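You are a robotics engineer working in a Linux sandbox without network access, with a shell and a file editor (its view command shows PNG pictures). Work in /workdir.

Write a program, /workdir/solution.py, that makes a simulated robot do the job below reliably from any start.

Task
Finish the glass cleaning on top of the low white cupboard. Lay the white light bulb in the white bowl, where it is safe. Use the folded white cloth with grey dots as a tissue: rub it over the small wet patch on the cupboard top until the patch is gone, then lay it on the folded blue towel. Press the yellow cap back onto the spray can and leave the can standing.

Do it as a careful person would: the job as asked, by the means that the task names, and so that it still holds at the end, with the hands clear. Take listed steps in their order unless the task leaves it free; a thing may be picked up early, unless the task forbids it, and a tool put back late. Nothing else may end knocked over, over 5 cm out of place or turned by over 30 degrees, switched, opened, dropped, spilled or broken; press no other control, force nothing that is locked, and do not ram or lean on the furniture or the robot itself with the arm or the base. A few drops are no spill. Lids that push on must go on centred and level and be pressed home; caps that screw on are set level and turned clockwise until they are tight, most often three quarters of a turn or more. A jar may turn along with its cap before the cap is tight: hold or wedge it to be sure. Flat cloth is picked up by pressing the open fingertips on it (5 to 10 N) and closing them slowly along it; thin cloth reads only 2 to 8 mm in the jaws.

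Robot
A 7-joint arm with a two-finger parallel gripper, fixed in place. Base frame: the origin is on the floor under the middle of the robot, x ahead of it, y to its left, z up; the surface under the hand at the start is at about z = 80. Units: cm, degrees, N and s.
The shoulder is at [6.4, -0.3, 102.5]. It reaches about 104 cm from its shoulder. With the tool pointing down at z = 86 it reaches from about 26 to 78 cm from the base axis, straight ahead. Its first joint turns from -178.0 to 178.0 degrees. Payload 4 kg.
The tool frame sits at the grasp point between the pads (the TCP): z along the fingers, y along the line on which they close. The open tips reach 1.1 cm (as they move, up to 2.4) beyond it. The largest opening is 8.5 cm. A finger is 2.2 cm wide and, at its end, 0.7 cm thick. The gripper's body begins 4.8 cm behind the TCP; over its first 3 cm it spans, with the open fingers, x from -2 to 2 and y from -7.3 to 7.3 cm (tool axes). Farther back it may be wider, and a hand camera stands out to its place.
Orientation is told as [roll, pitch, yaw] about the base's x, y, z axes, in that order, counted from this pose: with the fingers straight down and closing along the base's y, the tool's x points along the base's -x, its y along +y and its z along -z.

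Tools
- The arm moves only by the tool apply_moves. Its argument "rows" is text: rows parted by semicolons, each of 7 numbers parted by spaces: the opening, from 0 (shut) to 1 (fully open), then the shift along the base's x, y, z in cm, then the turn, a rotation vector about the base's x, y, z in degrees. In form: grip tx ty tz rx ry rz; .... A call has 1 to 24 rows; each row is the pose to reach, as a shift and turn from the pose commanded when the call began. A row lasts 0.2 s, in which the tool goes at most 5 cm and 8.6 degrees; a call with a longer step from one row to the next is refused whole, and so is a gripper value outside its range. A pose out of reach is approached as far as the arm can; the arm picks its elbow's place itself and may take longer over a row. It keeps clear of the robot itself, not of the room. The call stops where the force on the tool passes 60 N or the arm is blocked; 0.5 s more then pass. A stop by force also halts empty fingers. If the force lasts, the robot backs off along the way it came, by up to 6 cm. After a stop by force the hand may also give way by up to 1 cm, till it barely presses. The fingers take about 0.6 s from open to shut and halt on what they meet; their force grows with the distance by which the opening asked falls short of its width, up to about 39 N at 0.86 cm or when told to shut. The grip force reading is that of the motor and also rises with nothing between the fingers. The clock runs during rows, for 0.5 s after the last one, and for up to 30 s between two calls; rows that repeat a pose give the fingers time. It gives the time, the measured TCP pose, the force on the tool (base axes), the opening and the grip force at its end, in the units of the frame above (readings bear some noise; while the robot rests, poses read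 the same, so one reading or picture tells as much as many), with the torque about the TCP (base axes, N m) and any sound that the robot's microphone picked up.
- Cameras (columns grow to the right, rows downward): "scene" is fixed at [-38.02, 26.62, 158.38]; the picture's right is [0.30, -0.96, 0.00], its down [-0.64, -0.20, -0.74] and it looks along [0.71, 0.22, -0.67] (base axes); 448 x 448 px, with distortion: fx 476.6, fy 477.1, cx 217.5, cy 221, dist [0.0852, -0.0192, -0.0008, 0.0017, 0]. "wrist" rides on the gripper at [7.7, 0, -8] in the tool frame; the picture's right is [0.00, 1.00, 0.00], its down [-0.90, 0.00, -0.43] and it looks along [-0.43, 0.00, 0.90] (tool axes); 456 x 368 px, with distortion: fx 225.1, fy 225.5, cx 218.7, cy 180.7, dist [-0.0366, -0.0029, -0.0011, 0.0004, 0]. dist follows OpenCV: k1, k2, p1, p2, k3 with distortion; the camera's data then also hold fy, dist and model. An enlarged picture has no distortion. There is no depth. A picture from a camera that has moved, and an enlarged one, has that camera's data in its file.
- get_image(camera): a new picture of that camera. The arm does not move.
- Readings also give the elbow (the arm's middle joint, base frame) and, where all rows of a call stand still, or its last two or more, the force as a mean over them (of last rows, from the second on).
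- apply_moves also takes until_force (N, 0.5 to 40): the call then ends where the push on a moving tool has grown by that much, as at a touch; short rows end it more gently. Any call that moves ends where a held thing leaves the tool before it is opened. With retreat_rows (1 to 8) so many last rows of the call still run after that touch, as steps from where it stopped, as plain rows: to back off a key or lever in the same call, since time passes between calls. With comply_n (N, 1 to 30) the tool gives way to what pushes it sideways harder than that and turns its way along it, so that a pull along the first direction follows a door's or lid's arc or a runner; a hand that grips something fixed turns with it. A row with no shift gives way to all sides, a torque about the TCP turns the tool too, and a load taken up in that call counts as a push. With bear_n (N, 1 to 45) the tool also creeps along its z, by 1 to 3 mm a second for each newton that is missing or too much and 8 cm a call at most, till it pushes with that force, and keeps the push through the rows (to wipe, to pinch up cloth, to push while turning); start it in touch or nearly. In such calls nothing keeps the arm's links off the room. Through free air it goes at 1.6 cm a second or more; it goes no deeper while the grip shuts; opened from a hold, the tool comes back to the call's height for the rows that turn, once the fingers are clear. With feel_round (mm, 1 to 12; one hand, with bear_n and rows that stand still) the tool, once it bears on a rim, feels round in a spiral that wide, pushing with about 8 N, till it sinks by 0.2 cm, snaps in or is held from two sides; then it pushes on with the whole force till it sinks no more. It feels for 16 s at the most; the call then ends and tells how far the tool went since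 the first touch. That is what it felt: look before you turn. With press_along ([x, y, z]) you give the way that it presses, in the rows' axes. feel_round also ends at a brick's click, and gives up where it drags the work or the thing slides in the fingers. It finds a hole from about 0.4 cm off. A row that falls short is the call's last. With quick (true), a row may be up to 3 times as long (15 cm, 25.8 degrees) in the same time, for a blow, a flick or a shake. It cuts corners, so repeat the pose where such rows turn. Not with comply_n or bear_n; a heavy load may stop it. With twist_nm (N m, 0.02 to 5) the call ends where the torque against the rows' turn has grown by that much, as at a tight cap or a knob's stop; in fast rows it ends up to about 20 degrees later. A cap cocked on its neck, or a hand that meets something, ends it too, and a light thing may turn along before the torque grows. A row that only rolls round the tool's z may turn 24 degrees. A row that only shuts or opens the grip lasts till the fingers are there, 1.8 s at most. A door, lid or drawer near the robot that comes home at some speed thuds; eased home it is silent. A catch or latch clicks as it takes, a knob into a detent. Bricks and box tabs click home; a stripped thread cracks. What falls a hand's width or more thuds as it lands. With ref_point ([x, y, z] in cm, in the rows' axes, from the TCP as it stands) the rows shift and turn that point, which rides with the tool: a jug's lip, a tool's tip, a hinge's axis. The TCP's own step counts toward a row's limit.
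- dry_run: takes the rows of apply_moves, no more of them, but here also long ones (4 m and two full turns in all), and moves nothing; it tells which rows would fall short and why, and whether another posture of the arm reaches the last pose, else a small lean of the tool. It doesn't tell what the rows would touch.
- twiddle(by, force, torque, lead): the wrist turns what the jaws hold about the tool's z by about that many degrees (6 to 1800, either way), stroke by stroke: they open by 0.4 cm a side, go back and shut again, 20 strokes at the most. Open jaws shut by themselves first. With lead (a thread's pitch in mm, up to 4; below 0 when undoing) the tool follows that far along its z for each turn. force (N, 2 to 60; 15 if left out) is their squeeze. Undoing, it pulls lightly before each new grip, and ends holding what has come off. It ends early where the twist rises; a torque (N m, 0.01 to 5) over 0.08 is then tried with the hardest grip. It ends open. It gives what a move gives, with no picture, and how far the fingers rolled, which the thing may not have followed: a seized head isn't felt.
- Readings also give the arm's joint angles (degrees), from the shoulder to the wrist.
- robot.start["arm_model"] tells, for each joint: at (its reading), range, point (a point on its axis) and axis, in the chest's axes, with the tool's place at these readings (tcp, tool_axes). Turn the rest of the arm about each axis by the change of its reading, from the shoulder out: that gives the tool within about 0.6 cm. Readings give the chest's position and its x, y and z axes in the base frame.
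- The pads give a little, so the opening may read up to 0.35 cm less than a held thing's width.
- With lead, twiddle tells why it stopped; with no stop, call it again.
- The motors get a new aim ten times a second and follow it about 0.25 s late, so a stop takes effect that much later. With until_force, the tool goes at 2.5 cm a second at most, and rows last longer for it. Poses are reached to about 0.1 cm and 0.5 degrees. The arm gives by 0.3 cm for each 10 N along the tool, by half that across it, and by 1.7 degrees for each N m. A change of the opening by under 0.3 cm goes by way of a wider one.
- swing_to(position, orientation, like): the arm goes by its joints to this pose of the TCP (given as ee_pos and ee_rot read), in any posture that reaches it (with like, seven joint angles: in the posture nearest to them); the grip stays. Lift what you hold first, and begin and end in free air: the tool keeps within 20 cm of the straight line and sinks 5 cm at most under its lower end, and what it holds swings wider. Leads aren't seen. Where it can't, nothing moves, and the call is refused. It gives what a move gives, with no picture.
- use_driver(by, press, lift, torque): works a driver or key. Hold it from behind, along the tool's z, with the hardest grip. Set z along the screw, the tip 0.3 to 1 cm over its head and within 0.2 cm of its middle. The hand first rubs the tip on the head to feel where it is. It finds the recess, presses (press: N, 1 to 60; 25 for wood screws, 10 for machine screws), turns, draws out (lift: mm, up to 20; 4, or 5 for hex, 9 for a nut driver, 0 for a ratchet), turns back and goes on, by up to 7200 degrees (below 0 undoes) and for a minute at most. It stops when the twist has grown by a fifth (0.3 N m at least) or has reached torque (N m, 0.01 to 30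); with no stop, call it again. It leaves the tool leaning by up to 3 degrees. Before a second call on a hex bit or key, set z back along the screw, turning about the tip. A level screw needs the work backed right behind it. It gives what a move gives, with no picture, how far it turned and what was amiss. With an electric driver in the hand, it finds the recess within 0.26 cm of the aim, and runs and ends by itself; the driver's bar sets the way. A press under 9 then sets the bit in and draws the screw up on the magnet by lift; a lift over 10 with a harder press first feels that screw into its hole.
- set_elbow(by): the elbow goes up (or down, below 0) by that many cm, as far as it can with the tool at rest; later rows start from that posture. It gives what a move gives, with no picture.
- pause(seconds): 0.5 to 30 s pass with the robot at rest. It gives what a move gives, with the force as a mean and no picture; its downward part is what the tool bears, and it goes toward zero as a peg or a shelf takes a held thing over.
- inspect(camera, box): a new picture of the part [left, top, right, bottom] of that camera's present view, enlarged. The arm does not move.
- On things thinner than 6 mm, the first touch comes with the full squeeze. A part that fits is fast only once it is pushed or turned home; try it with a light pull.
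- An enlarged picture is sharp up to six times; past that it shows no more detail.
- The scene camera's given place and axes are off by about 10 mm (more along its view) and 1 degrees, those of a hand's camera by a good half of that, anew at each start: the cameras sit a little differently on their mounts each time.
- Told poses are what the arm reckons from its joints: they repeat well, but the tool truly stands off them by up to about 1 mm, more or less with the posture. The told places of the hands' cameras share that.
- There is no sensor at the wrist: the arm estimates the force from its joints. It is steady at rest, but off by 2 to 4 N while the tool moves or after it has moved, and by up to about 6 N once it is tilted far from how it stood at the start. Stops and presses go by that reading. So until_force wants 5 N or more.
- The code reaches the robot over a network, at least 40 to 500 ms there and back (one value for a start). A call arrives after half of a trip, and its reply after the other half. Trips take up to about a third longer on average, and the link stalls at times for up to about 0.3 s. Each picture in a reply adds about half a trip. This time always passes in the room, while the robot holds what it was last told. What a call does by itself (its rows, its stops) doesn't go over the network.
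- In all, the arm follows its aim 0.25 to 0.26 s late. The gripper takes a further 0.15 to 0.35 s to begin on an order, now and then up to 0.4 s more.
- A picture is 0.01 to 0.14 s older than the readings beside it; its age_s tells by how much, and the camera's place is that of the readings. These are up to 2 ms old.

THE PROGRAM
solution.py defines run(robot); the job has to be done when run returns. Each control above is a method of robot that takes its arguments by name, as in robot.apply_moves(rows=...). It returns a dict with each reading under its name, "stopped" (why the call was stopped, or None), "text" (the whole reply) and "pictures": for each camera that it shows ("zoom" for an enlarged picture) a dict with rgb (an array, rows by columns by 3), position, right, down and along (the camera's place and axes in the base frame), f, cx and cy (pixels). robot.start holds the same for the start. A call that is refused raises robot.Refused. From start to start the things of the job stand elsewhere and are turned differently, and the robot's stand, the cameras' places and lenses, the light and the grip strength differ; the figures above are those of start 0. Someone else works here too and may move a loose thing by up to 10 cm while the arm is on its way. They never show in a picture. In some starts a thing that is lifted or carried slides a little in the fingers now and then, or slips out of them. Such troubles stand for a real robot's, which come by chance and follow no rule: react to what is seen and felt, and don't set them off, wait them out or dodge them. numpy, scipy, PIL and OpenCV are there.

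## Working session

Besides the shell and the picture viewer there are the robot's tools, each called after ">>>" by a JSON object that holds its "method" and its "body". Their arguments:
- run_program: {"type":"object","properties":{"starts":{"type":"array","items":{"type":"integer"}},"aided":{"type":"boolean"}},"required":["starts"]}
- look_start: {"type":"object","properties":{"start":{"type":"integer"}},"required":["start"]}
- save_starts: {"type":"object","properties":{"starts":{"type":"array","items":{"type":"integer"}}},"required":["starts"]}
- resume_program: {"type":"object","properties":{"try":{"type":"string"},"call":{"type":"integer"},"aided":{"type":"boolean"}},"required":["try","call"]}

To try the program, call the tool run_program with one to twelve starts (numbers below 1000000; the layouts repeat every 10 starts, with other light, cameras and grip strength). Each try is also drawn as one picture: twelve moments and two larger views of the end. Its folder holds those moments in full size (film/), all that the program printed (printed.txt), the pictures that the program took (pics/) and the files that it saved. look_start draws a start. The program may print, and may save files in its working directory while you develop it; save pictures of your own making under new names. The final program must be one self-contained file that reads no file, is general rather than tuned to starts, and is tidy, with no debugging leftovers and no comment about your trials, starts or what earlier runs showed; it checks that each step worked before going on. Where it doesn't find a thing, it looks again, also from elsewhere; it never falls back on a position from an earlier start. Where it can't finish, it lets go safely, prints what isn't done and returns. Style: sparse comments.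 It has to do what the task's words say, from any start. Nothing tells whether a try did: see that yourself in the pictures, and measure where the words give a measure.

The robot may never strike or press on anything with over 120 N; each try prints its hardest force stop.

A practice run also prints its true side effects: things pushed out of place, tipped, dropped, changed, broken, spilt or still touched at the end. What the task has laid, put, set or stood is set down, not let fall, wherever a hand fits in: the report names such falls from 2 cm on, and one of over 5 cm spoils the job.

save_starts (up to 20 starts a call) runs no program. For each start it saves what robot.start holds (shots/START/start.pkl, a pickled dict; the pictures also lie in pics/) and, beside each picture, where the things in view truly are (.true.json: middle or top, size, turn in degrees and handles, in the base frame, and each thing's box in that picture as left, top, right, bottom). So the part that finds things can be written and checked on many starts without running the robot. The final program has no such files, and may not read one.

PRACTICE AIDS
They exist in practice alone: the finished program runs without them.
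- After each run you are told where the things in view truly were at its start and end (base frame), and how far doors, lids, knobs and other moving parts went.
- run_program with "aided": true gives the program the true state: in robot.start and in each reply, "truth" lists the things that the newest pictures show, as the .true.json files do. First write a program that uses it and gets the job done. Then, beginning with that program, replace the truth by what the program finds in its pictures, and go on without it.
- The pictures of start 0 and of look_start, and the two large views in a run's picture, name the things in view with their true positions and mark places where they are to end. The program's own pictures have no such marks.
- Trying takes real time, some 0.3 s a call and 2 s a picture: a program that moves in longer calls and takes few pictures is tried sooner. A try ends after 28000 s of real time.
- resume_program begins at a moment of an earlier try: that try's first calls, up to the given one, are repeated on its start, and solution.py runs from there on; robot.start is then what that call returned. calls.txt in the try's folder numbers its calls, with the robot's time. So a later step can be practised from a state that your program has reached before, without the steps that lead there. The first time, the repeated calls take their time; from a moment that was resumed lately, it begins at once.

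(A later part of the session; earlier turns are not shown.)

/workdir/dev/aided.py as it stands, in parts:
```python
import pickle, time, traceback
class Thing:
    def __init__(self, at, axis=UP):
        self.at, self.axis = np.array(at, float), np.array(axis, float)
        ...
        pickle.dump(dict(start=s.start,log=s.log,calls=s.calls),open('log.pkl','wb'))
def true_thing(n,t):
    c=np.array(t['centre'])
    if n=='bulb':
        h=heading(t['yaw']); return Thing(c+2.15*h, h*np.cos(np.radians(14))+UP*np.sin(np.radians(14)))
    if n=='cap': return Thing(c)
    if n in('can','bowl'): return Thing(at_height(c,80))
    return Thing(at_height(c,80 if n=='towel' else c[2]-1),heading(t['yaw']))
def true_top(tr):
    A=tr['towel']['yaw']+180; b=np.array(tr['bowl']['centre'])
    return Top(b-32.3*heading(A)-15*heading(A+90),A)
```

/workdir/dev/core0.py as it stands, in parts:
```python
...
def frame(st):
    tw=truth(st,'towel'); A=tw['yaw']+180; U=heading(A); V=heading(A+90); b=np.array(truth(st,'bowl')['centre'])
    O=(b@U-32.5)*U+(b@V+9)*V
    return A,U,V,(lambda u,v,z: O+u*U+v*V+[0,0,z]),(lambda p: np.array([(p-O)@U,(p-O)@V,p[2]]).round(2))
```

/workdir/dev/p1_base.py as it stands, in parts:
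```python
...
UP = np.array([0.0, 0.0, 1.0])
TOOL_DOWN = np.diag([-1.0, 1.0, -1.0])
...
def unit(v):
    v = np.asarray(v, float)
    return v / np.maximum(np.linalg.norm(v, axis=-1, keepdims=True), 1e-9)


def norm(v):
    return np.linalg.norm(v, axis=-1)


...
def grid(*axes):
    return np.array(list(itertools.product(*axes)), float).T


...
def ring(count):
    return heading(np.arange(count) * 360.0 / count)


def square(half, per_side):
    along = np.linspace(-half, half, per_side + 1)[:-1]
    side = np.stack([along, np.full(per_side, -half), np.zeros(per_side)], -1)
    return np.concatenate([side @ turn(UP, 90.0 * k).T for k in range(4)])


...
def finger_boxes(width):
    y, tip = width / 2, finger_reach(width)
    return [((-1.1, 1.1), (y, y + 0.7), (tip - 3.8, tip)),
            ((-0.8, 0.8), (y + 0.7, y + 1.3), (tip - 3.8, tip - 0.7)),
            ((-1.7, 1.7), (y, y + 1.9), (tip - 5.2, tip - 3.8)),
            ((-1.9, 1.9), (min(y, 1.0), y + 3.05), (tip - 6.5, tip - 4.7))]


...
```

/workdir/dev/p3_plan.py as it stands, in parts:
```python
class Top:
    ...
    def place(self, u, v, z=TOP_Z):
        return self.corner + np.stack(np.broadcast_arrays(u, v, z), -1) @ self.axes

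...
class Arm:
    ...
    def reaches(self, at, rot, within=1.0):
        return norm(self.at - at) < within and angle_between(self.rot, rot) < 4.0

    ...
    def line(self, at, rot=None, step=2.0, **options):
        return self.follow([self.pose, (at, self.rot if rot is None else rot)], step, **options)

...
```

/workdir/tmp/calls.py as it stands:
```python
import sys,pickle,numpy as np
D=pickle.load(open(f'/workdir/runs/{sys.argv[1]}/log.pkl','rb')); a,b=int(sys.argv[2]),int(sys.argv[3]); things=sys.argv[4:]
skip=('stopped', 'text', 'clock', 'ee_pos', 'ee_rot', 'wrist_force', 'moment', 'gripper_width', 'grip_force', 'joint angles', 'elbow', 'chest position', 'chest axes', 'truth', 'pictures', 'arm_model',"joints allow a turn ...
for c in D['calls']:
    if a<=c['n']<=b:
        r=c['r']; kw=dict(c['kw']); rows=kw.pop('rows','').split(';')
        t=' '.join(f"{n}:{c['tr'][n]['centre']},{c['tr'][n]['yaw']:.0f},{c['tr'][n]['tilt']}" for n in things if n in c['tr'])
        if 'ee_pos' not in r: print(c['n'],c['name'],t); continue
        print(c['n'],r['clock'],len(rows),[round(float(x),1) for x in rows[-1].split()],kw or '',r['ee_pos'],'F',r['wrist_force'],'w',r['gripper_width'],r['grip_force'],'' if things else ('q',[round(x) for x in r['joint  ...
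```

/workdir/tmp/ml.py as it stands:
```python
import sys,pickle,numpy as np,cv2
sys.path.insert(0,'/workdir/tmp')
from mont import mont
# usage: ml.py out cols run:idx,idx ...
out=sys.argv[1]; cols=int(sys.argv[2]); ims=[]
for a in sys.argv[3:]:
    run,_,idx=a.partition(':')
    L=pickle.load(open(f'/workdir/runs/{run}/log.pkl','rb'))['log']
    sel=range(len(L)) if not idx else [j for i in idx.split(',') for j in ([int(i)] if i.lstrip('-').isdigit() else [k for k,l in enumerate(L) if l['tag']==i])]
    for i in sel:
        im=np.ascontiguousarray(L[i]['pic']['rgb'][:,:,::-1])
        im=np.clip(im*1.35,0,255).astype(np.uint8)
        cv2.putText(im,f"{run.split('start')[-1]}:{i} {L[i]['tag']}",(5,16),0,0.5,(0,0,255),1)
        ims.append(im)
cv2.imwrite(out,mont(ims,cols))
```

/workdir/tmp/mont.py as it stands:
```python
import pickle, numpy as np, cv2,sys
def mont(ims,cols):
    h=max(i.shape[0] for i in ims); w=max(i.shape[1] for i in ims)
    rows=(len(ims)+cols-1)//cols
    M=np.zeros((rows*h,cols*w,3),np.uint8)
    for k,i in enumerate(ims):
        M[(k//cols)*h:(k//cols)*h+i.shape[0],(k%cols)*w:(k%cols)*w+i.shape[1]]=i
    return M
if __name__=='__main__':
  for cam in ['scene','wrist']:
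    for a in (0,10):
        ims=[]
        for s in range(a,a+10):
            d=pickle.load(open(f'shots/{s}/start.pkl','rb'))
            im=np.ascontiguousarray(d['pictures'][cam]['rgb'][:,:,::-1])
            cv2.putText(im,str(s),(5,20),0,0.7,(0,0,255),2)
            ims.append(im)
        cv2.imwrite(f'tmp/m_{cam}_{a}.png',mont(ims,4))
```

```bash
cd /workdir
cp solution.py dev/solution_aided_017.py; python3 tmp/ml.py tmp/a.png 4 017_start40:drape 017_start44:drape 017_start45:drape 017_start49:drape; python3 tmp/calls.py 017_start49 112 124 cloth; python3 tmp/ml.py tmp/b.png 4 017_start40:first 017_start41:first 017_start42:first 017_start43:first 017_start44:first 017_start45:first 017_start46:first 017_start47:first 017_start48:first 017_start49:first 017_start49:survey
```

```text
112 272.8 4 [0.0, 0.0, 0.0, 0.0, 0.0, 0.0, 0.0]  [35.62, 39.0, 81.54] F [0.2, 0.5, 5.0] w 2.04 22.3    cloth:[42.9, 42.6, 81.4],-23,3
113 276.5 14 [0.0, 7.0, 0.0, 16.0, 0.0, 0.0, 0.0]  [42.63, 38.97, 97.3] F [0.9, -2.2, 0.4] w 2.04 22.3    cloth:[48.6, 38.9, 91.4],-30,62
114 281.9 21 [0.0, 5.2, -41.9, 4.8, 0.3, -0.7, -29.8]  [47.76, -2.95, 102.13] F [3.5, -0.7, -1.0] w 2.04 22.7    cloth:[51.9, -5.2, 96.2],-61,62
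115 get_image cloth:[51.9, -5.2, 96.2],-61,62
116 286.9 17 [0.0, -6.9, 0.4, -12.0, -0.1, -0.2, 0.3]  [40.9, -2.54, 90.09] F [3.0, -0.9, -1.0] w 2.04 22.8    cloth:[48.9, -3.3, 88.0],-53,6
117 inspect cloth:[48.8, -3.0, 88.0],-57,19
118 289.3 10 [0.0, -0.1, -0.0, -2.5, -0.1, -0.1, -0.3] {'until_force': 5.0} [40.87, -2.53, 89.64] F [2.5, -0.9, 1.8] w 2.04 22.3  stopped in row 4: the force on the tool chang  cloth:[48.7, -3.2, 88.0],-57,19
119 290.6 2 [0.0, 0.0, 0.0, 0.8, 0.0, 0.0, 0.0]  [40.87, -2.55, 90.45] F [3.4, -4.5, -0.9] w 2.04 22.7    cloth:[48.6, -3.2, 88.3],-60,25
120 292.2 2 [0.4, 0.0, 0.0, 0.0, 0.0, 0.0, 0.0]  [40.86, -2.56, 90.44] F [3.4, -4.1, -0.6] w 3.55 0.4    cloth:[48.8, -3.1, 89.0],-58,16
121 inspect cloth:[49.0, -3.1, 89.2],-58,15
122 294.8 5 [0.4, -6.4, -2.9, 1.0, 0.0, 0.0, 0.0]  [34.45, -5.43, 91.42] F [3.2, 0.1, 0.8] w 3.55 0.1    cloth:[48.5, -3.2, 86.5],-56,0
123 296.6 4 [0.4, 0.0, 0.0, 6.0, 0.0, 0.0, 0.0]  [34.46, -5.43, 97.47] F [1.9, 0.7, -0.7] w 3.55 0.0    cloth:[48.5, -3.2, 86.5],-56,0
124 299.3 9 [1.0, 0.0, 0.0, 14.5, 0.0, 0.0, 0.0]  [34.53, -5.42, 111.99] F [1.0, -0.6, -1.3] w 8.52 0.0    cloth:[48.5, -3.2, 86.5],-56,0
```

View /workdir/tmp/a.png

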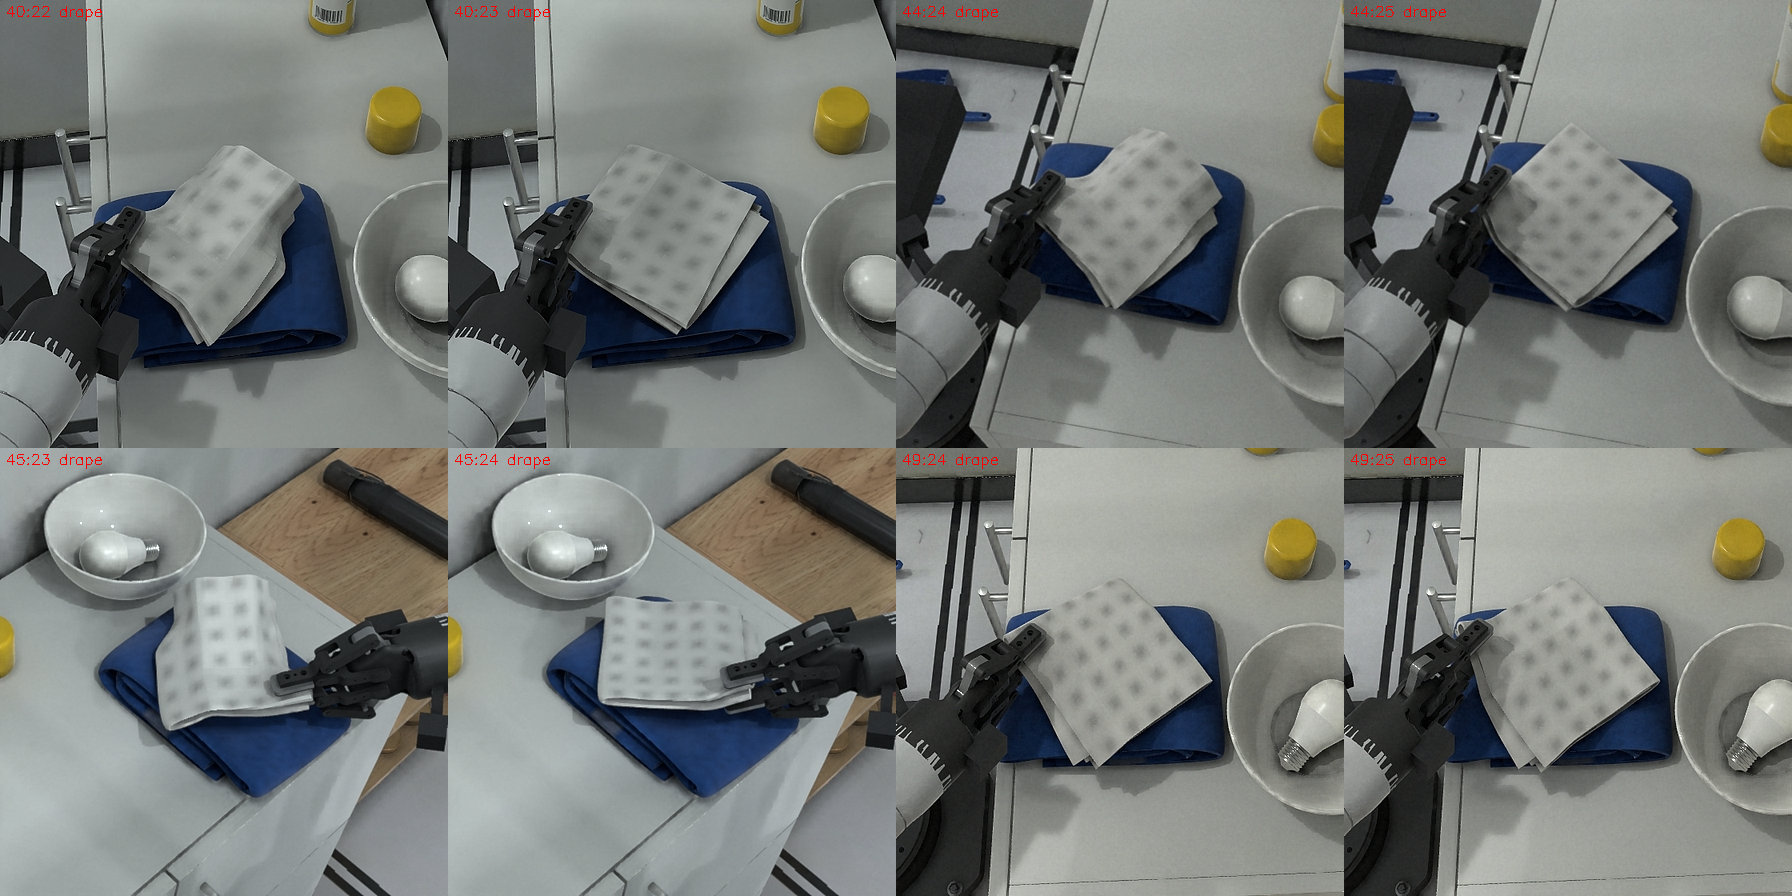

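View /workdir/tmp/b.png

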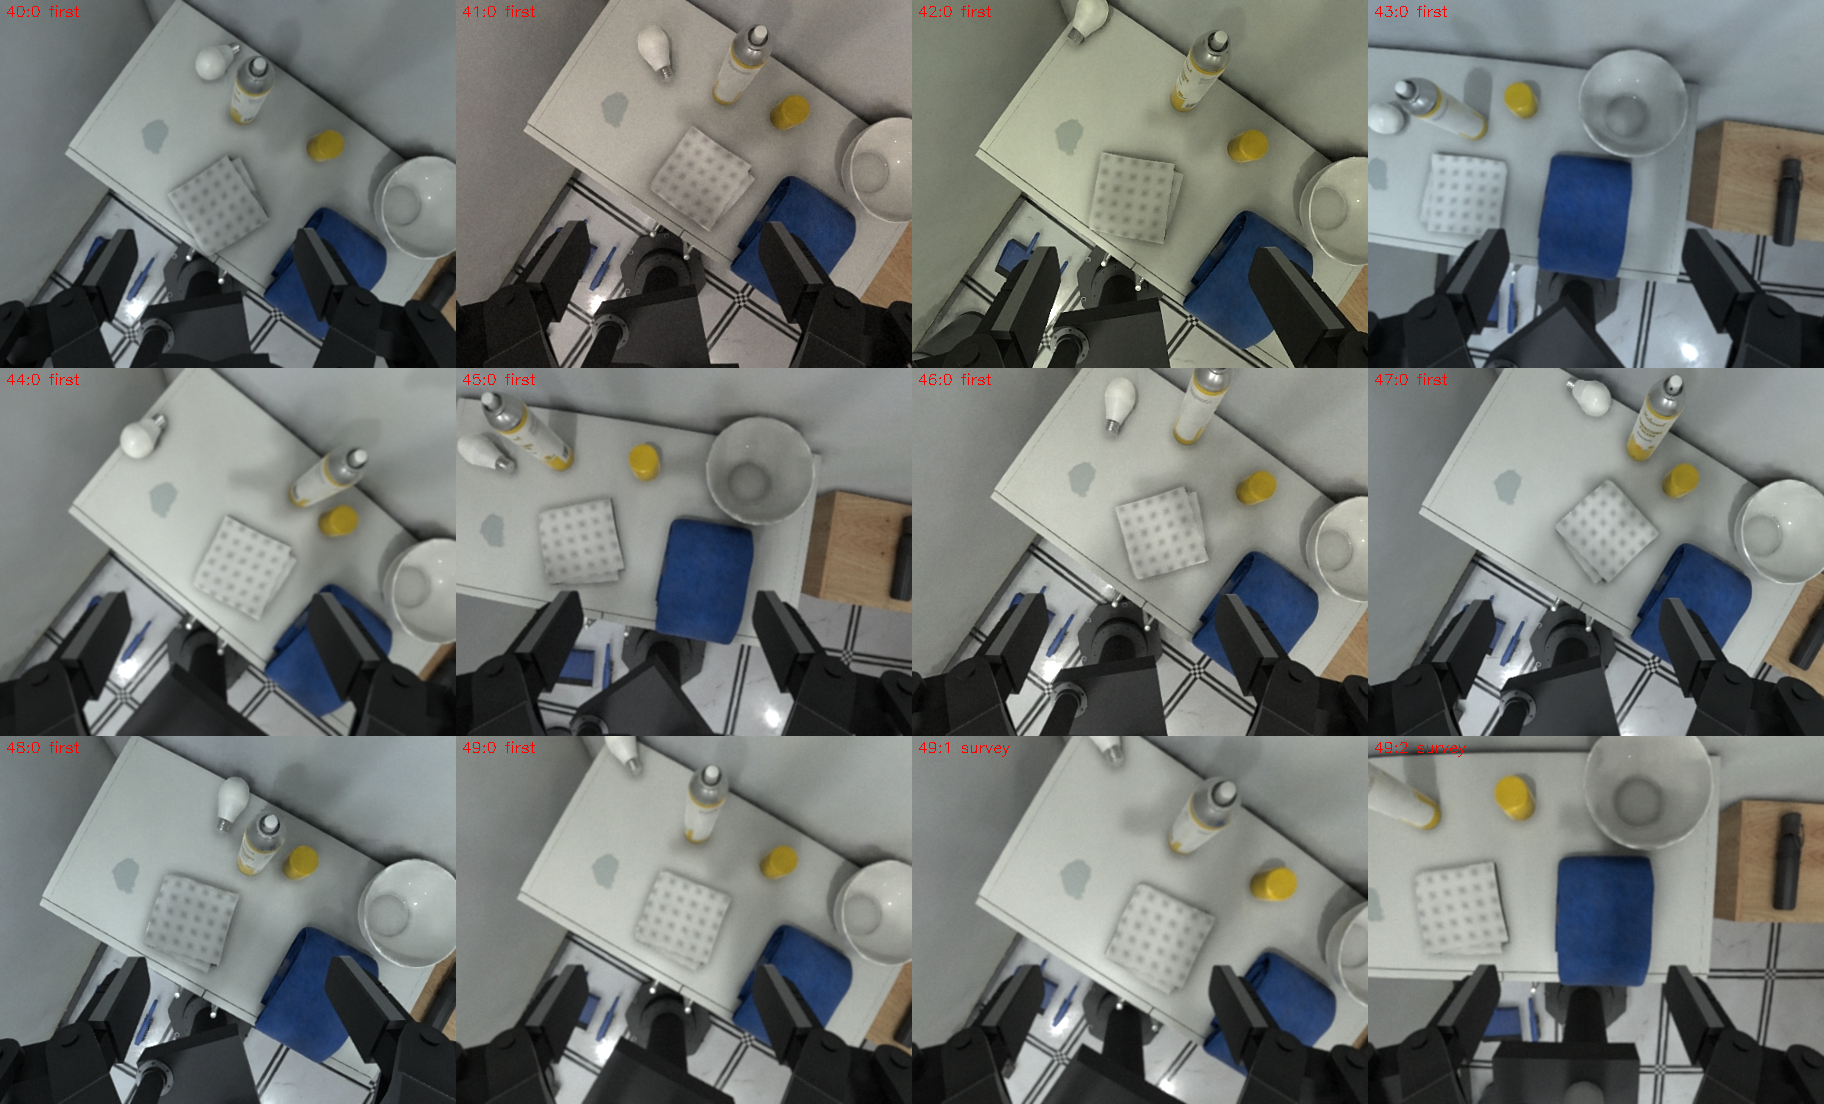

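```bash
cd /workdir && cat > tmp/c1.py <<'E'
import pickle,sys
exec(open('dev/p1_base.py').read())
sys.path.insert(0,'tmp'); from mont import mont
ims=[]
for run in ('017_start42','017_start47','017_start41'):
    D=pickle.load(open(f'runs/{run}/log.pkl','rb')); L=D['log']
    pics=[l['pic'] for l in L[:3]]; l=L[0]; p=l['pic']
    print(run,l['w'],{k:v for k,v in p.items() if k!='rgb'}, l['pos'],l['ee_rot'])
    rot=Rotation.from_euler('xyz',l['ee_rot'],degrees=True).as_matrix()@TOOL_DOWN
    print((p['position']-l['pos'])@rot, np.array([p['right'],p['down'],p['along']])@rot)
    im=np.max([q['rgb'] for q in pics],0)[:,:,::-1]; im=(255*(im/255.)**0.6).astype(np.uint8)
    S=5; im=cv2.resize(im,None,fx=S,fy=S,interpolation=cv2.INTER_CUBIC)
    K=np.array([[p['f'],0,p['cx']],[0,p['fy'],p['cy']],[0,0,1]]); A=np.array([p['right'],p['down'],p['along']])
    for box in finger_boxes(l['w'])[:1]:
        for sgn in (1,-1):
            c=grid(*box).T*[1,sgn,1]; P=(c@rot.T+l['pos']-p['position'])@A.T
            px=cv2.projectPoints(P,np.zeros(3),np.zeros(3),K,np.array(p['dist']))[0][:,0]*S
            for i in range(8):
                for j in range(i):
                    if bin(i^j).count('1')==1: cv2.line(im,tuple(px[i].astype(int)),tuple(px[j].astype(int)),(0,0,255),1)
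    ims.append(im[205*S:335*S,40*S:400*S])
cv2.imwrite('tmp/a.png',np.concatenate(ims))
print({k:v for k,v in L[4]['pic'].items() if k!='rgb'}, D['calls'][L[4]['n']-1]['kw'])
E
python3 tmp/c1.py
```

```text
017_start42 8.5 {'position': array([ 15.22,  50.16, 126.97]), 'right': array([ 0.9859, -0.1677, -0.    ]), 'down': array([-0.1677, -0.9859, -0.0053]), 'along': array([ 9.0e-04,  5.2e-03, -1.0e+00]), 'f': 225.1, 'cx': 218.7, 'cy': 180.7, 'fy': 225.5, 'dist': array([-0.0366, -0.0029, -0.0011,  0.0004,  0.    ]), 'model': 'radial', 'age_s': 0.04} [ 14.68  46.82 116.42] [-0.1, 25.8, -99.8]
[ 7.63762452 -0.05038724 -8.02582412] [[ 2.30179157e-03  1.00005820e+00 -6.32701384e-04]
 [-9.02677517e-01  1.80529985e-03 -4.30488364e-01]
 [-4.30479838e-01  1.57713836e-03  9.02614243e-01]]
017_start47 8.52 {'position': array([ 18.78,  49.48, 127.01]), 'right': array([ 0.9703, -0.2417,  0.0018]), 'down': array([-0.2417, -0.9703, -0.0082]), 'along': array([ 0.0038,  0.0075, -1.    ]), 'f': 225.1, 'cx': 218.7, 'cy': 180.7, 'fy': 225.5, 'dist': array([-0.0366, -0.0029, -0.0011,  0.0004,  0.    ]), 'model': 'radial', 'age_s': 0.025} [ 17.99  46.13 116.45] [0.1, 25.9, -104.0]
[ 7.70855302 -0.02994896 -7.99609364] [[ 9.80851983e-04  9.99951603e-01  2.20537170e-04]
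 [-9.03094994e-01  9.65788524e-04 -4.29402746e-01]
 [-4.29428544e-01  2.96434261e-04  9.03139927e-01]]
017_start41 8.52 {'position': array([ 16.36,  49.52, 126.99]), 'right': array([ 0.9809, -0.1942, -0.0016]), 'down': array([-0.1942, -0.9809, -0.0089]), 'along': array([ 1.e-04,  9.e-03, -1.e+00]), 'f': 225.1, 'cx': 218.7, 'cy': 180.7, 'fy': 225.5, 'dist': array([-0.0366, -0.0029, -0.0011,  0.0004,  0.    ]), 'model': 'radial', 'age_s': 0.038} [ 15.68  46.22 116.43] [-0.1, 25.9, -101.2]
[ 7.64344517  0.01206523 -8.02767714] [[-6.78207477e-04  9.99940229e-01 -2.95892624e-04]
 [-9.03390642e-01 -7.25359098e-04 -4.28768564e-01]
 [-4.28842483e-01 -7.32420250e-05  9.03424114e-01]]
{'position': array([ 16.7 ,  72.4 , 104.83]), 'right': array([ 9.892e-01, -1.461e-01, -6.000e-04]), 'down': array([-0.146 , -0.9885, -0.0392]), 'along': array([ 0.0051,  0.0388, -0.9993]), 'f': 519.8, 'cx': 211.9, 'cy': 211.0, 'age_s': 0.045} {'camera': 'wrist', 'box': [146, 90, 305, 250]}
```

View /workdir/tmp/a.png

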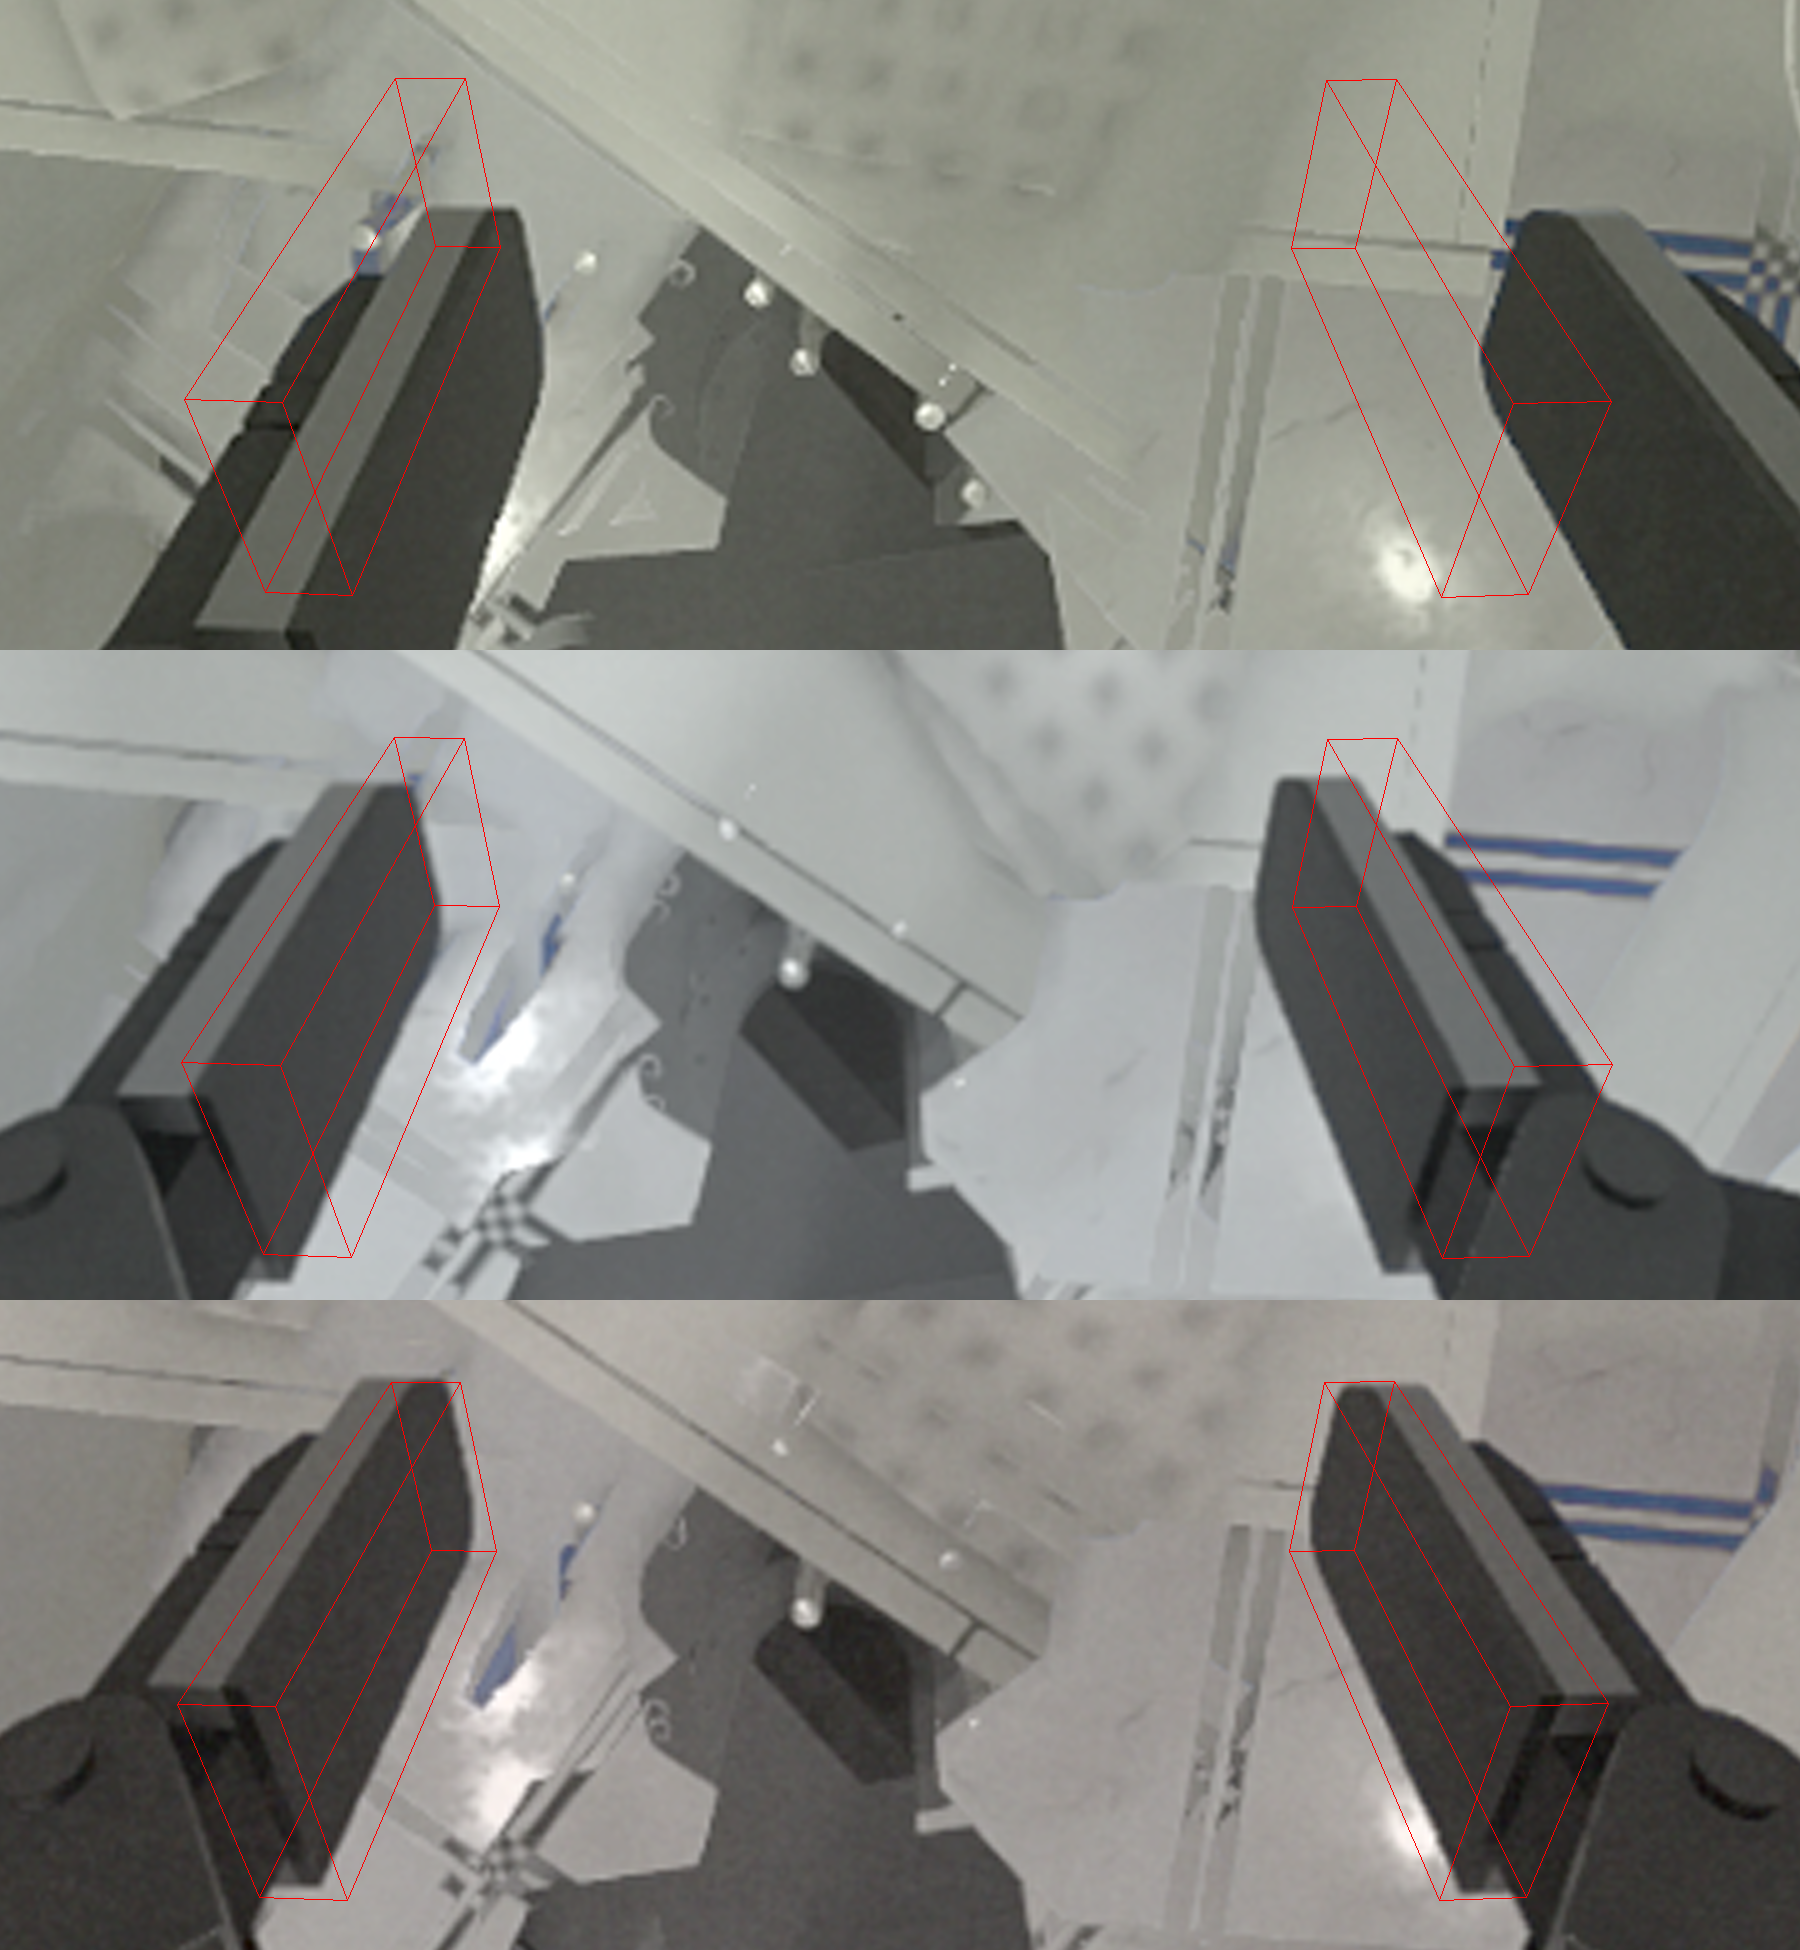

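```bash
cd /workdir && cat > dev/p2a_view.py <<'E'


class View:
    """A picture of the wrist camera as two channels: its lightness, and how warm its colour is."""

    def __init__(self, picture, arm, load=None):
        self.picture, self.tool, self.width, self.load = picture, arm.pose, arm.width, load
        rgb = np.log(cv2.GaussianBlur(picture["rgb"].astype(np.float32), (0, 0), 0.7) + 8.0)
        light, warm = rgb.mean(2), rgb[..., 0] - rgb[..., 2]
        self.raw = {"light": light, "warm": warm - np.median(warm[light > np.median(light)])}
        self.channels = self.raw
        self.remount(np.zeros(6))

    def remount(self, mount):
        """Corrects the camera's place by a shift and a turn about the TCP, both in the tool frame."""
        at, rot = self.tool
        twist = Rotation.from_rotvec(rot @ mount[3:], degrees=True).as_matrix()
        self.at = at + twist @ (self.picture["position"] - at) + rot @ mount[:3]
        self.axes = np.array([self.picture[side] for side in ("right", "down", "along")]) @ twist.T

    def mask_hand(self):
        solids = [grid(*box).T * [1, side, 1] for box in finger_boxes(self.width) for side in (1, -1)]
        mask = np.zeros(self.raw["light"].shape, np.uint8)
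        for solid in solids + ([] if self.load is None else [self.load]):
            corners = self.pixels(self.tool[0] + solid @ self.tool[1].T).astype(np.int32)
            cv2.fillConvexPoly(mask, cv2.convexHull(corners), 1)
        hidden = cv2.dilate(mask, np.ones((9, 9))) > 0
        self.channels = {name: np.where(hidden, np.float32("nan"), image) for name, image in self.raw.items()}

    def pixels(self, p):
        picture = self.picture
        x, y, z = np.moveaxis(((p - self.at) @ self.axes.T).astype(np.float32), -1, 0)
        x, y = (np.clip(part / np.maximum(z, 0.1), -1.8, 1.8) for part in (x, y))
        k1, k2, p1, p2, k3 = map(float, picture.get("dist", np.zeros(5)))
        r2 = x * x + y * y
        scale = 1 + r2 * (k1 + r2 * (k2 + r2 * k3)) + 2 * p1 * y + 2 * p2 * x
        return np.stack([picture["cx"] + picture["f"] * (x * scale + p2 * r2),
                         picture["cy"] + picture.get("fy", picture["f"]) * (y * scale + p1 * r2)], -1)

    def sample(self, channel, p):
        """The channel where these points show; NaN where they are out of sight."""
        px = self.pixels(p).astype(np.float32)
        values = cv2.remap(self.channels[channel], px.reshape(-1, px.shape[-2], 2), None, cv2.INTER_LINEAR,
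                           borderValue=np.nan)
        return values.reshape(px.shape[:-1])

    def edge(self, channel, points, offsets, contrast):
        """From -1 to 1: how clearly the channel falls across the points, along their offsets."""
        return np.tanh((self.sample(channel, points - offsets) - self.sample(channel, points + offsets)) / contrast)


def agreement(evidence, share=0.7):
    """The mean of what is in sight, lessened where that is under the given share."""
    return np.nansum(evidence, -1) / np.maximum(np.isfinite(evidence).sum(-1), share * evidence.shape[-1])


def climb(score, guess, spread, reaches, count=100):
    """Raises score(trials, reach) by drawing trials round the best ones, looking ever closer at the edges."""
    rng = np.random.default_rng(0)
    mean, shape = np.array(guess, float), np.diag(np.square(spread))
    for reach in reaches:
        trials = rng.multivariate_normal(mean, shape, count)
        trials[0] = mean
        best = trials[np.argsort(-score(trials, reach))[:count // 8]]
        shape = 0.3 * shape + 0.7 * (best - mean).T @ (best - mean) / len(best)
        mean = best.mean(0)
    return mean, score(mean[None], reaches[-1])[0]
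E
cat > tmp/data.py <<'E'
import pickle,sys,glob,time,os,json
from types import SimpleNamespace as NS
sys.path.insert(0,'/workdir/tmp'); from mont import mont
for f in PARTS: exec(open(f'/workdir/dev/{f}.py').read())
np.set_printoptions(linewidth=200,suppress=True,precision=2)
_s=open('/workdir/dev/aided.py').read(); exec(_s[_s.index('def true_thing'):])
if 'Thing' not in globals(): exec(_s[_s.index('class Thing'):_s.index('NAMES')])
def arm_of(l): return NS(pose=(np.array(l['pos']),Rotation.from_euler('xyz',l['ee_rot'],degrees=True).as_matrix()@TOOL_DOWN),width=l['w'])
def load(run):
    D=pickle.load(open(f'/workdir/runs/{run}/log.pkl','rb')); L=[l for l in D['log'] if l['tag']!='drape']
    top=true_top(L[0]['tr'])
    for l in L:
        l['arm']=arm_of(l); l['things']={n:true_thing(n,t) for n,t in l['tr'].items()}
        l['things'].setdefault('cap',Thing(top.place(32,36,82.6))); l['zoom']='dist' not in l['pic']
    return D,L,top
RUNS=[f'017_start{k}' for k in range(40,50)]+['016_start30','016_start34']
def bgr(v,gain=1.3): return np.clip(v.picture['rgb'][:,:,::-1]*gain,0,255).astype(np.uint8).copy()
def dots(im,v,p,col=(0,0,255),S=1):
    for x,y in v.pixels(np.reshape(p,(-1,3))): cv2.circle(im,(int(round(((x+.5)*S-.5)*16)),int(round(((y+.5)*S-.5)*16))),14,col,-1,cv2.LINE_AA,4)
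E
cat > tmp/c2.py <<'E'
PARTS=['p1_base','p2a_view','p3_plan']; exec(open('tmp/data.py').read())
from scipy.optimize import minimize
R=ring(40)
def cap_ev(v,c,reach,r=2.85,h=2.5):
    near=((c+r*R-v.at)*R).sum(-1)<0
    p=c+r*R+np.where(near,-2.55,h)[:,None]*UP
    e=v.edge('warm',p,reach*R,1.5); e[near]*=0.3
    return agreement(e)
out={}
for run in RUNS:
    D,L,top=load(run); V=[]
    for l in L:
        v=View(l['pic'],l['arm']); c=l['things']['cap'].at
        if l['w']<8 or l['tag']=='can' or c[2]>83 and c[2]<98.9: continue
        v.mask_hand()
        if np.isfinite(v.sample('warm',c+2.6*UP+4*R)).all(): V.append((v,c))
    def cost(m,reach,r=2.85,h=2.5):
        s=0
        for v,c in V: v.remount(m); s+=cap_ev(v,c,max(reach,norm(v.at-c)/v.picture['f']),r,h)
        return -s/len(V)
    m=np.zeros(6); t=time.time()
    for reach in (1.5,0.7,0.3,0.0):
        m=minimize(lambda m:cost(m,reach)+2e-3*(m@m)*(reach>0.5),m,method='BFGS',options=dict(eps=0.02,gtol=1e-3)).x
    x=minimize(lambda x:cost(x[:6],0,x[6],x[7]),[*m,2.85,2.5],method='Powell').x
    v=V[0][0]; v.remount(m); cam=(v.at-v.picture['position'])@v.tool[1]
    print(run,len(V),m,'cam',cam,round(cost(m,0),3),'|',x,round(cost(x[:6],0,x[6],x[7]),3),round(time.time()-t),flush=True); out[run]=m
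pickle.dump(out,open('tmp/mounts.pkl','wb'))
E
python3 tmp/c2.py
```

```text
017_start40 9 [ 1.02  0.25 -1.26 -0.08 -0.13  0.17] cam [ 1.04  0.26 -1.24] -0.27 | [ 1.04  0.26 -1.25 -0.08 -0.16 -0.01  2.71  3.11] -0.309 8
017_start41 9 [ 0.27  0.22 -0.61  0.16 -1.53  0.16] cam [ 0.48  0.27 -0.4 ] -0.284 | [ 0.2   0.22 -0.54  0.1  -1.43 -0.18  2.68  3.37] -0.326 6
017_start42 9 [ 0.46 -1.15  0.9   0.19  0.12 -0.14] cam [ 0.44 -1.15  0.88] -0.3 | [ 0.46 -1.08  0.9   0.43  0.07 -0.11  2.74  3.02] -0.341 4
017_start43 9 [ 0.31 -0.36 -0.41 -0.09  0.28  0.15] cam [ 0.27 -0.35 -0.45] -0.27 | [ 0.24 -0.34 -0.34 -0.14  0.58  0.19  2.71  3.24] -0.306 5
017_start44 9 [ 0.07 -0.08 -0.37 -0.24 -0.55 -0.31] cam [ 0.15 -0.16 -0.3 ] -0.239 | [ 0.21 -0.05 -0.38 -0.1  -1.26 -0.77  2.71  3.33] -0.288 5
017_start45 9 [ 0.36  0.3  -0.72 -0.28 -1.16  0.11] cam [ 0.52  0.28 -0.57] -0.271 | [ 0.34  0.31 -0.72 -0.17 -0.96  0.11  2.68  3.56] -0.315 6
017_start46 9 [ 0.55 -0.03 -0.74  0.48 -1.44  0.  ] cam [ 0.75  0.04 -0.54] -0.298 | [ 0.54 -0.04 -0.74  0.37 -1.26 -0.16  2.71  3.28] -0.341 10
017_start47 9 [ 0.81  0.52 -0.78 -0.61 -1.18  0.15] cam [ 0.97  0.46 -0.62] -0.28 | [ 0.76  0.51 -0.8  -0.64 -0.77  0.06  2.68  3.43] -0.332 6
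017_start48 9 [-0.16 -0.99 -0.28  0.36 -0.45  0.09] cam [-0.09 -0.93 -0.22] -0.257 | [-0.11 -0.92 -0.28  0.54 -0.5   0.43  2.73  3.1 ] -0.3 5
017_start49 9 [ 0.9   0.19 -0.85  0.14 -1.16  0.04] cam [ 1.06  0.21 -0.69] -0.252 | [ 0.84  0.14 -0.84 -0.06 -0.87 -0.36  2.68  3.49] -0.288 5
016_start30 9 [ 0.71  0.41 -0.73  0.08 -0.53  0.44] cam [ 0.78  0.48 -0.66] -0.273 | [ 0.73  0.41 -0.7   0.08 -0.6   0.28  2.73  3.07] -0.314 10
016_start34 9 [-0.14 -0.35 -0.64 -0.03 -0.31  0.11] cam [-0.1  -0.34 -0.6 ] -0.275 | [-0.   -0.32 -0.62 -0.02 -0.78 -0.06  2.73  3.07] -0.337 4
```

```bash
cd /workdir && python3 - <<'E'
p=open('dev/p2a_view.py').read()
a=p.index("        rgb = np.log("); b=p.index("        self.channels = self.raw")
p=p[:a]+'''        rgb = cv2.GaussianBlur(picture["rgb"].astype(np.float32), (0, 0), 0.7)
        rgb /= np.median(rgb[rgb[..., 2] >= np.median(rgb[..., 2])], 0) + 1e-3
        self.raw = {"light": rgb.mean(2), "warm": rgb[..., 0] - rgb[..., 2]}
'''+p[b:]
open('dev/p2a_view.py','w').write(p)
E
cat > tmp/c2.py <<'E'
PARTS=['p1_base','p2a_view','p3_plan']; exec(open('tmp/data.py').read())
R=ring(48)
def offsets(v,ch,p,n,reach,sign=1):
    t=np.linspace(-reach,reach,41); s=v.sample(ch,p[:,None]+t[:,None]*n[:,None]); g=-sign*np.gradient(s,axis=1)
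    ok=np.isfinite(g).all(1); g=np.nan_to_num(g); g=np.maximum(g-0.5*g.max(1,keepdims=True),0)
    o=(g*t).sum(1)/np.maximum(g.sum(1),1e-9); amp=sign*(np.nan_to_num(s[:,0])-np.nan_to_num(s[:,-1]))
    return o,ok,amp
def pts(v,c,r,h):
    near=((c+r*R-v.at)*R).sum(-1)<0.5
    return (c+r*R+h*UP)[~near],R[~near]
mounts=pickle.load(open('tmp/mounts.pkl','rb')); S=[]
for run in RUNS:
    D,L,top=load(run); V=[]
    for l in L:
        v=View(l['pic'],l['arm']); c=l['things']['cap'].at
        if l['tag']=='can' or c[2]>83 and c[2]<98.9: continue
        v.remount(mounts[run]); v.mask_hand()
        if np.isfinite(v.sample('warm',c+2.6*UP+3.5*R)).mean()>0.5:
            p,n=pts(v,c,2.75,2.5); px=norm(v.at-c)/v.picture['f']
            o,ok,amp=offsets(v,'warm',p,n,0.3+3*px); ok&=amp>0.25
            if ok.sum()>8: V.append((v,c,n[ok],v.pixels(p+o[:,None]*n)[ok],unit((v.pixels(p+0.1*n)-v.pixels(p)))[ok],c[2]>90,px))
    S.append(V)
def res(V,m,r,h,d):
    out=[]
    for v,c,n,tg,nn,seated,px in V:
        v.remount(m); c=c+np.array([*d[2*seated:2*seated+2],0]); out.append(((v.pixels(c+r*n+h*UP)-tg)*nn).sum(1)*px/max(px,0.08))
    return np.concatenate(out+[d/0.05*0.5])
for r,h in ((2.85,2.5),(2.8,2.5),(2.75,2.5),(2.75,2.3),(2.8,2.3),(2.7,2.5)):
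    X=[];C=0
    for run,V in zip(RUNS,S):
        f=least_squares(lambda x:res(V,x[:6],r,h,x[6:]),[*mounts[run],0.01,0.01,0.01,0.01],loss='soft_l1',f_scale=0.3,diff_step=None,jac=lambda x:np.array([(res(V,(x+e)[:6],r,h,(x+e)[6:])-res(V,(x-e)[:6],r,h,(x-e)[6:]))/0.04 for e in np.eye(10)*0.02]).T); X.append(f.x); C+=f.cost
    X=np.array(X); print(r,h,round(C,1),'mean',X.mean(0)[:6],'sd',X.std(0)[:6])
    if (r,h)==(2.8,2.5): print(X); keep=X
pickle.dump({k:x[:6] for k,x in zip(RUNS,keep)},open('tmp/mounts2.pkl','wb'))
E
python3 tmp/c2.py; python3 -c "
import json
for t in json.load(open('/workdir/shots/5/pics/000_scene.true.json'))['things']: print(t)"
```

```text
2.85 2.5 532.2 mean [ 0.49 -0.01 -0.4   0.1  -0.63  0.02] sd [0.51 0.57 0.45 0.3  0.57 0.32]
2.8 2.5 343.4 mean [ 0.25 -0.04 -0.18  0.05 -0.42  0.01] sd [0.43 0.52 0.46 0.29 0.54 0.3 ]
[[ 1.03  0.22 -0.82 -0.32 -0.08  0.05  0.14  0.13  0.02  0.25]
 [ 0.14  0.08 -0.16  0.19 -1.13 -0.25 -0.03  0.3  -0.08  0.18]
 [ 0.17 -1.34  1.17  0.22  0.48 -0.37 -0.18  0.1  -0.26  0.  ]
 [ 0.03 -0.18 -0.06 -0.08  0.6   0.11  0.16 -0.01  0.15 -0.1 ]
 [-0.14  0.29 -0.06 -0.05 -0.7  -0.5   0.19 -0.29  0.08 -0.32]
 [-0.12  0.31 -0.28 -0.07 -0.78  0.17 -0.1  -0.1  -0.07 -0.12]
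 [ 0.5  -0.13 -0.25  0.37 -1.04 -0.24  0.05  0.26 -0.01  0.26]
 [ 0.78  0.69 -0.36 -0.5  -0.91  0.23  0.22  0.13  0.24  0.13]
 [-0.39 -0.76 -0.03  0.68 -0.1   0.41  0.11 -0.02  0.18 -0.13]
 [ 0.52  0.08 -0.47  0.07 -0.58 -0.18 -0.01  0.08 -0.14  0.09]
 [ 0.7   0.37 -0.33 -0.04 -0.34  0.44  0.1   0.16 -0.    0.22]
 [-0.24 -0.09 -0.47  0.11 -0.41  0.26  0.11 -0.21 -0.   -0.19]]
2.75 2.5 194.1 mean [ 0.02 -0.06  0.04 -0.01 -0.21  0.  ] sd [0.37 0.49 0.48 0.3  0.51 0.28]
2.75 2.3 186.9 mean [-0.08 -0.08  0.21 -0.   -0.16 -0.  ] sd [0.38 0.47 0.48 0.31 0.5  0.27]
2.8 2.3 333.6 mean [ 0.15 -0.06  0.    0.05 -0.36  0.  ] sd [0.44 0.5  0.46 0.3  0.53 0.29]
2.7 2.5 156.7 mean [-0.18 -0.08  0.24 -0.05 -0.01  0.01] sd [0.34 0.48 0.49 0.33 0.5  0.27]
{'name': 'light bulb', 'centre': [16.0, 78.3, 82.9], 'size': [10.5, 5.8, 5.8], 'yaw': 115.0, 'tilt': 0, 'foot_top_z': [80.0, 85.8], 'box': [274, 127, 303, 166]}
{'name': 'serving bowl', 'centre': [56.1, 43.4, 84.0], 'size': [19.0, 18.7, 8.0], 'yaw': -135.0, 'tilt': 0, 'foot_top_z': [80.0, 88.0], 'box': [232, 294, 331, 388]}
{'name': 'folded cleaning cloth', 'centre': [21.1, 52.8, 81.0], 'size': [16.1, 16.8, 2.0], 'yaw': -26.0, 'tilt': 0, 'foot_top_z': [79.9, 82.1], 'box': [182, 183, 258, 249]}
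{'name': 'folded hand towel', 'centre': [36.8, 32.5, 82.7], 'size': [23.8, 17.6, 5.5], 'yaw': -135.0, 'tilt': 0, 'foot_top_z': [79.0, 86.3], 'box': [120, 267, 241, 354]}
{'name': 'furniture polish can', 'centre': [27.6, 70.2, 89.7], 'size': [5.7, 5.7, 19.5], 'yaw': -60.0, 'tilt': 0, 'foot_top_z': [80.0, 99.5], 'box': [279, 145, 310, 209]}
```

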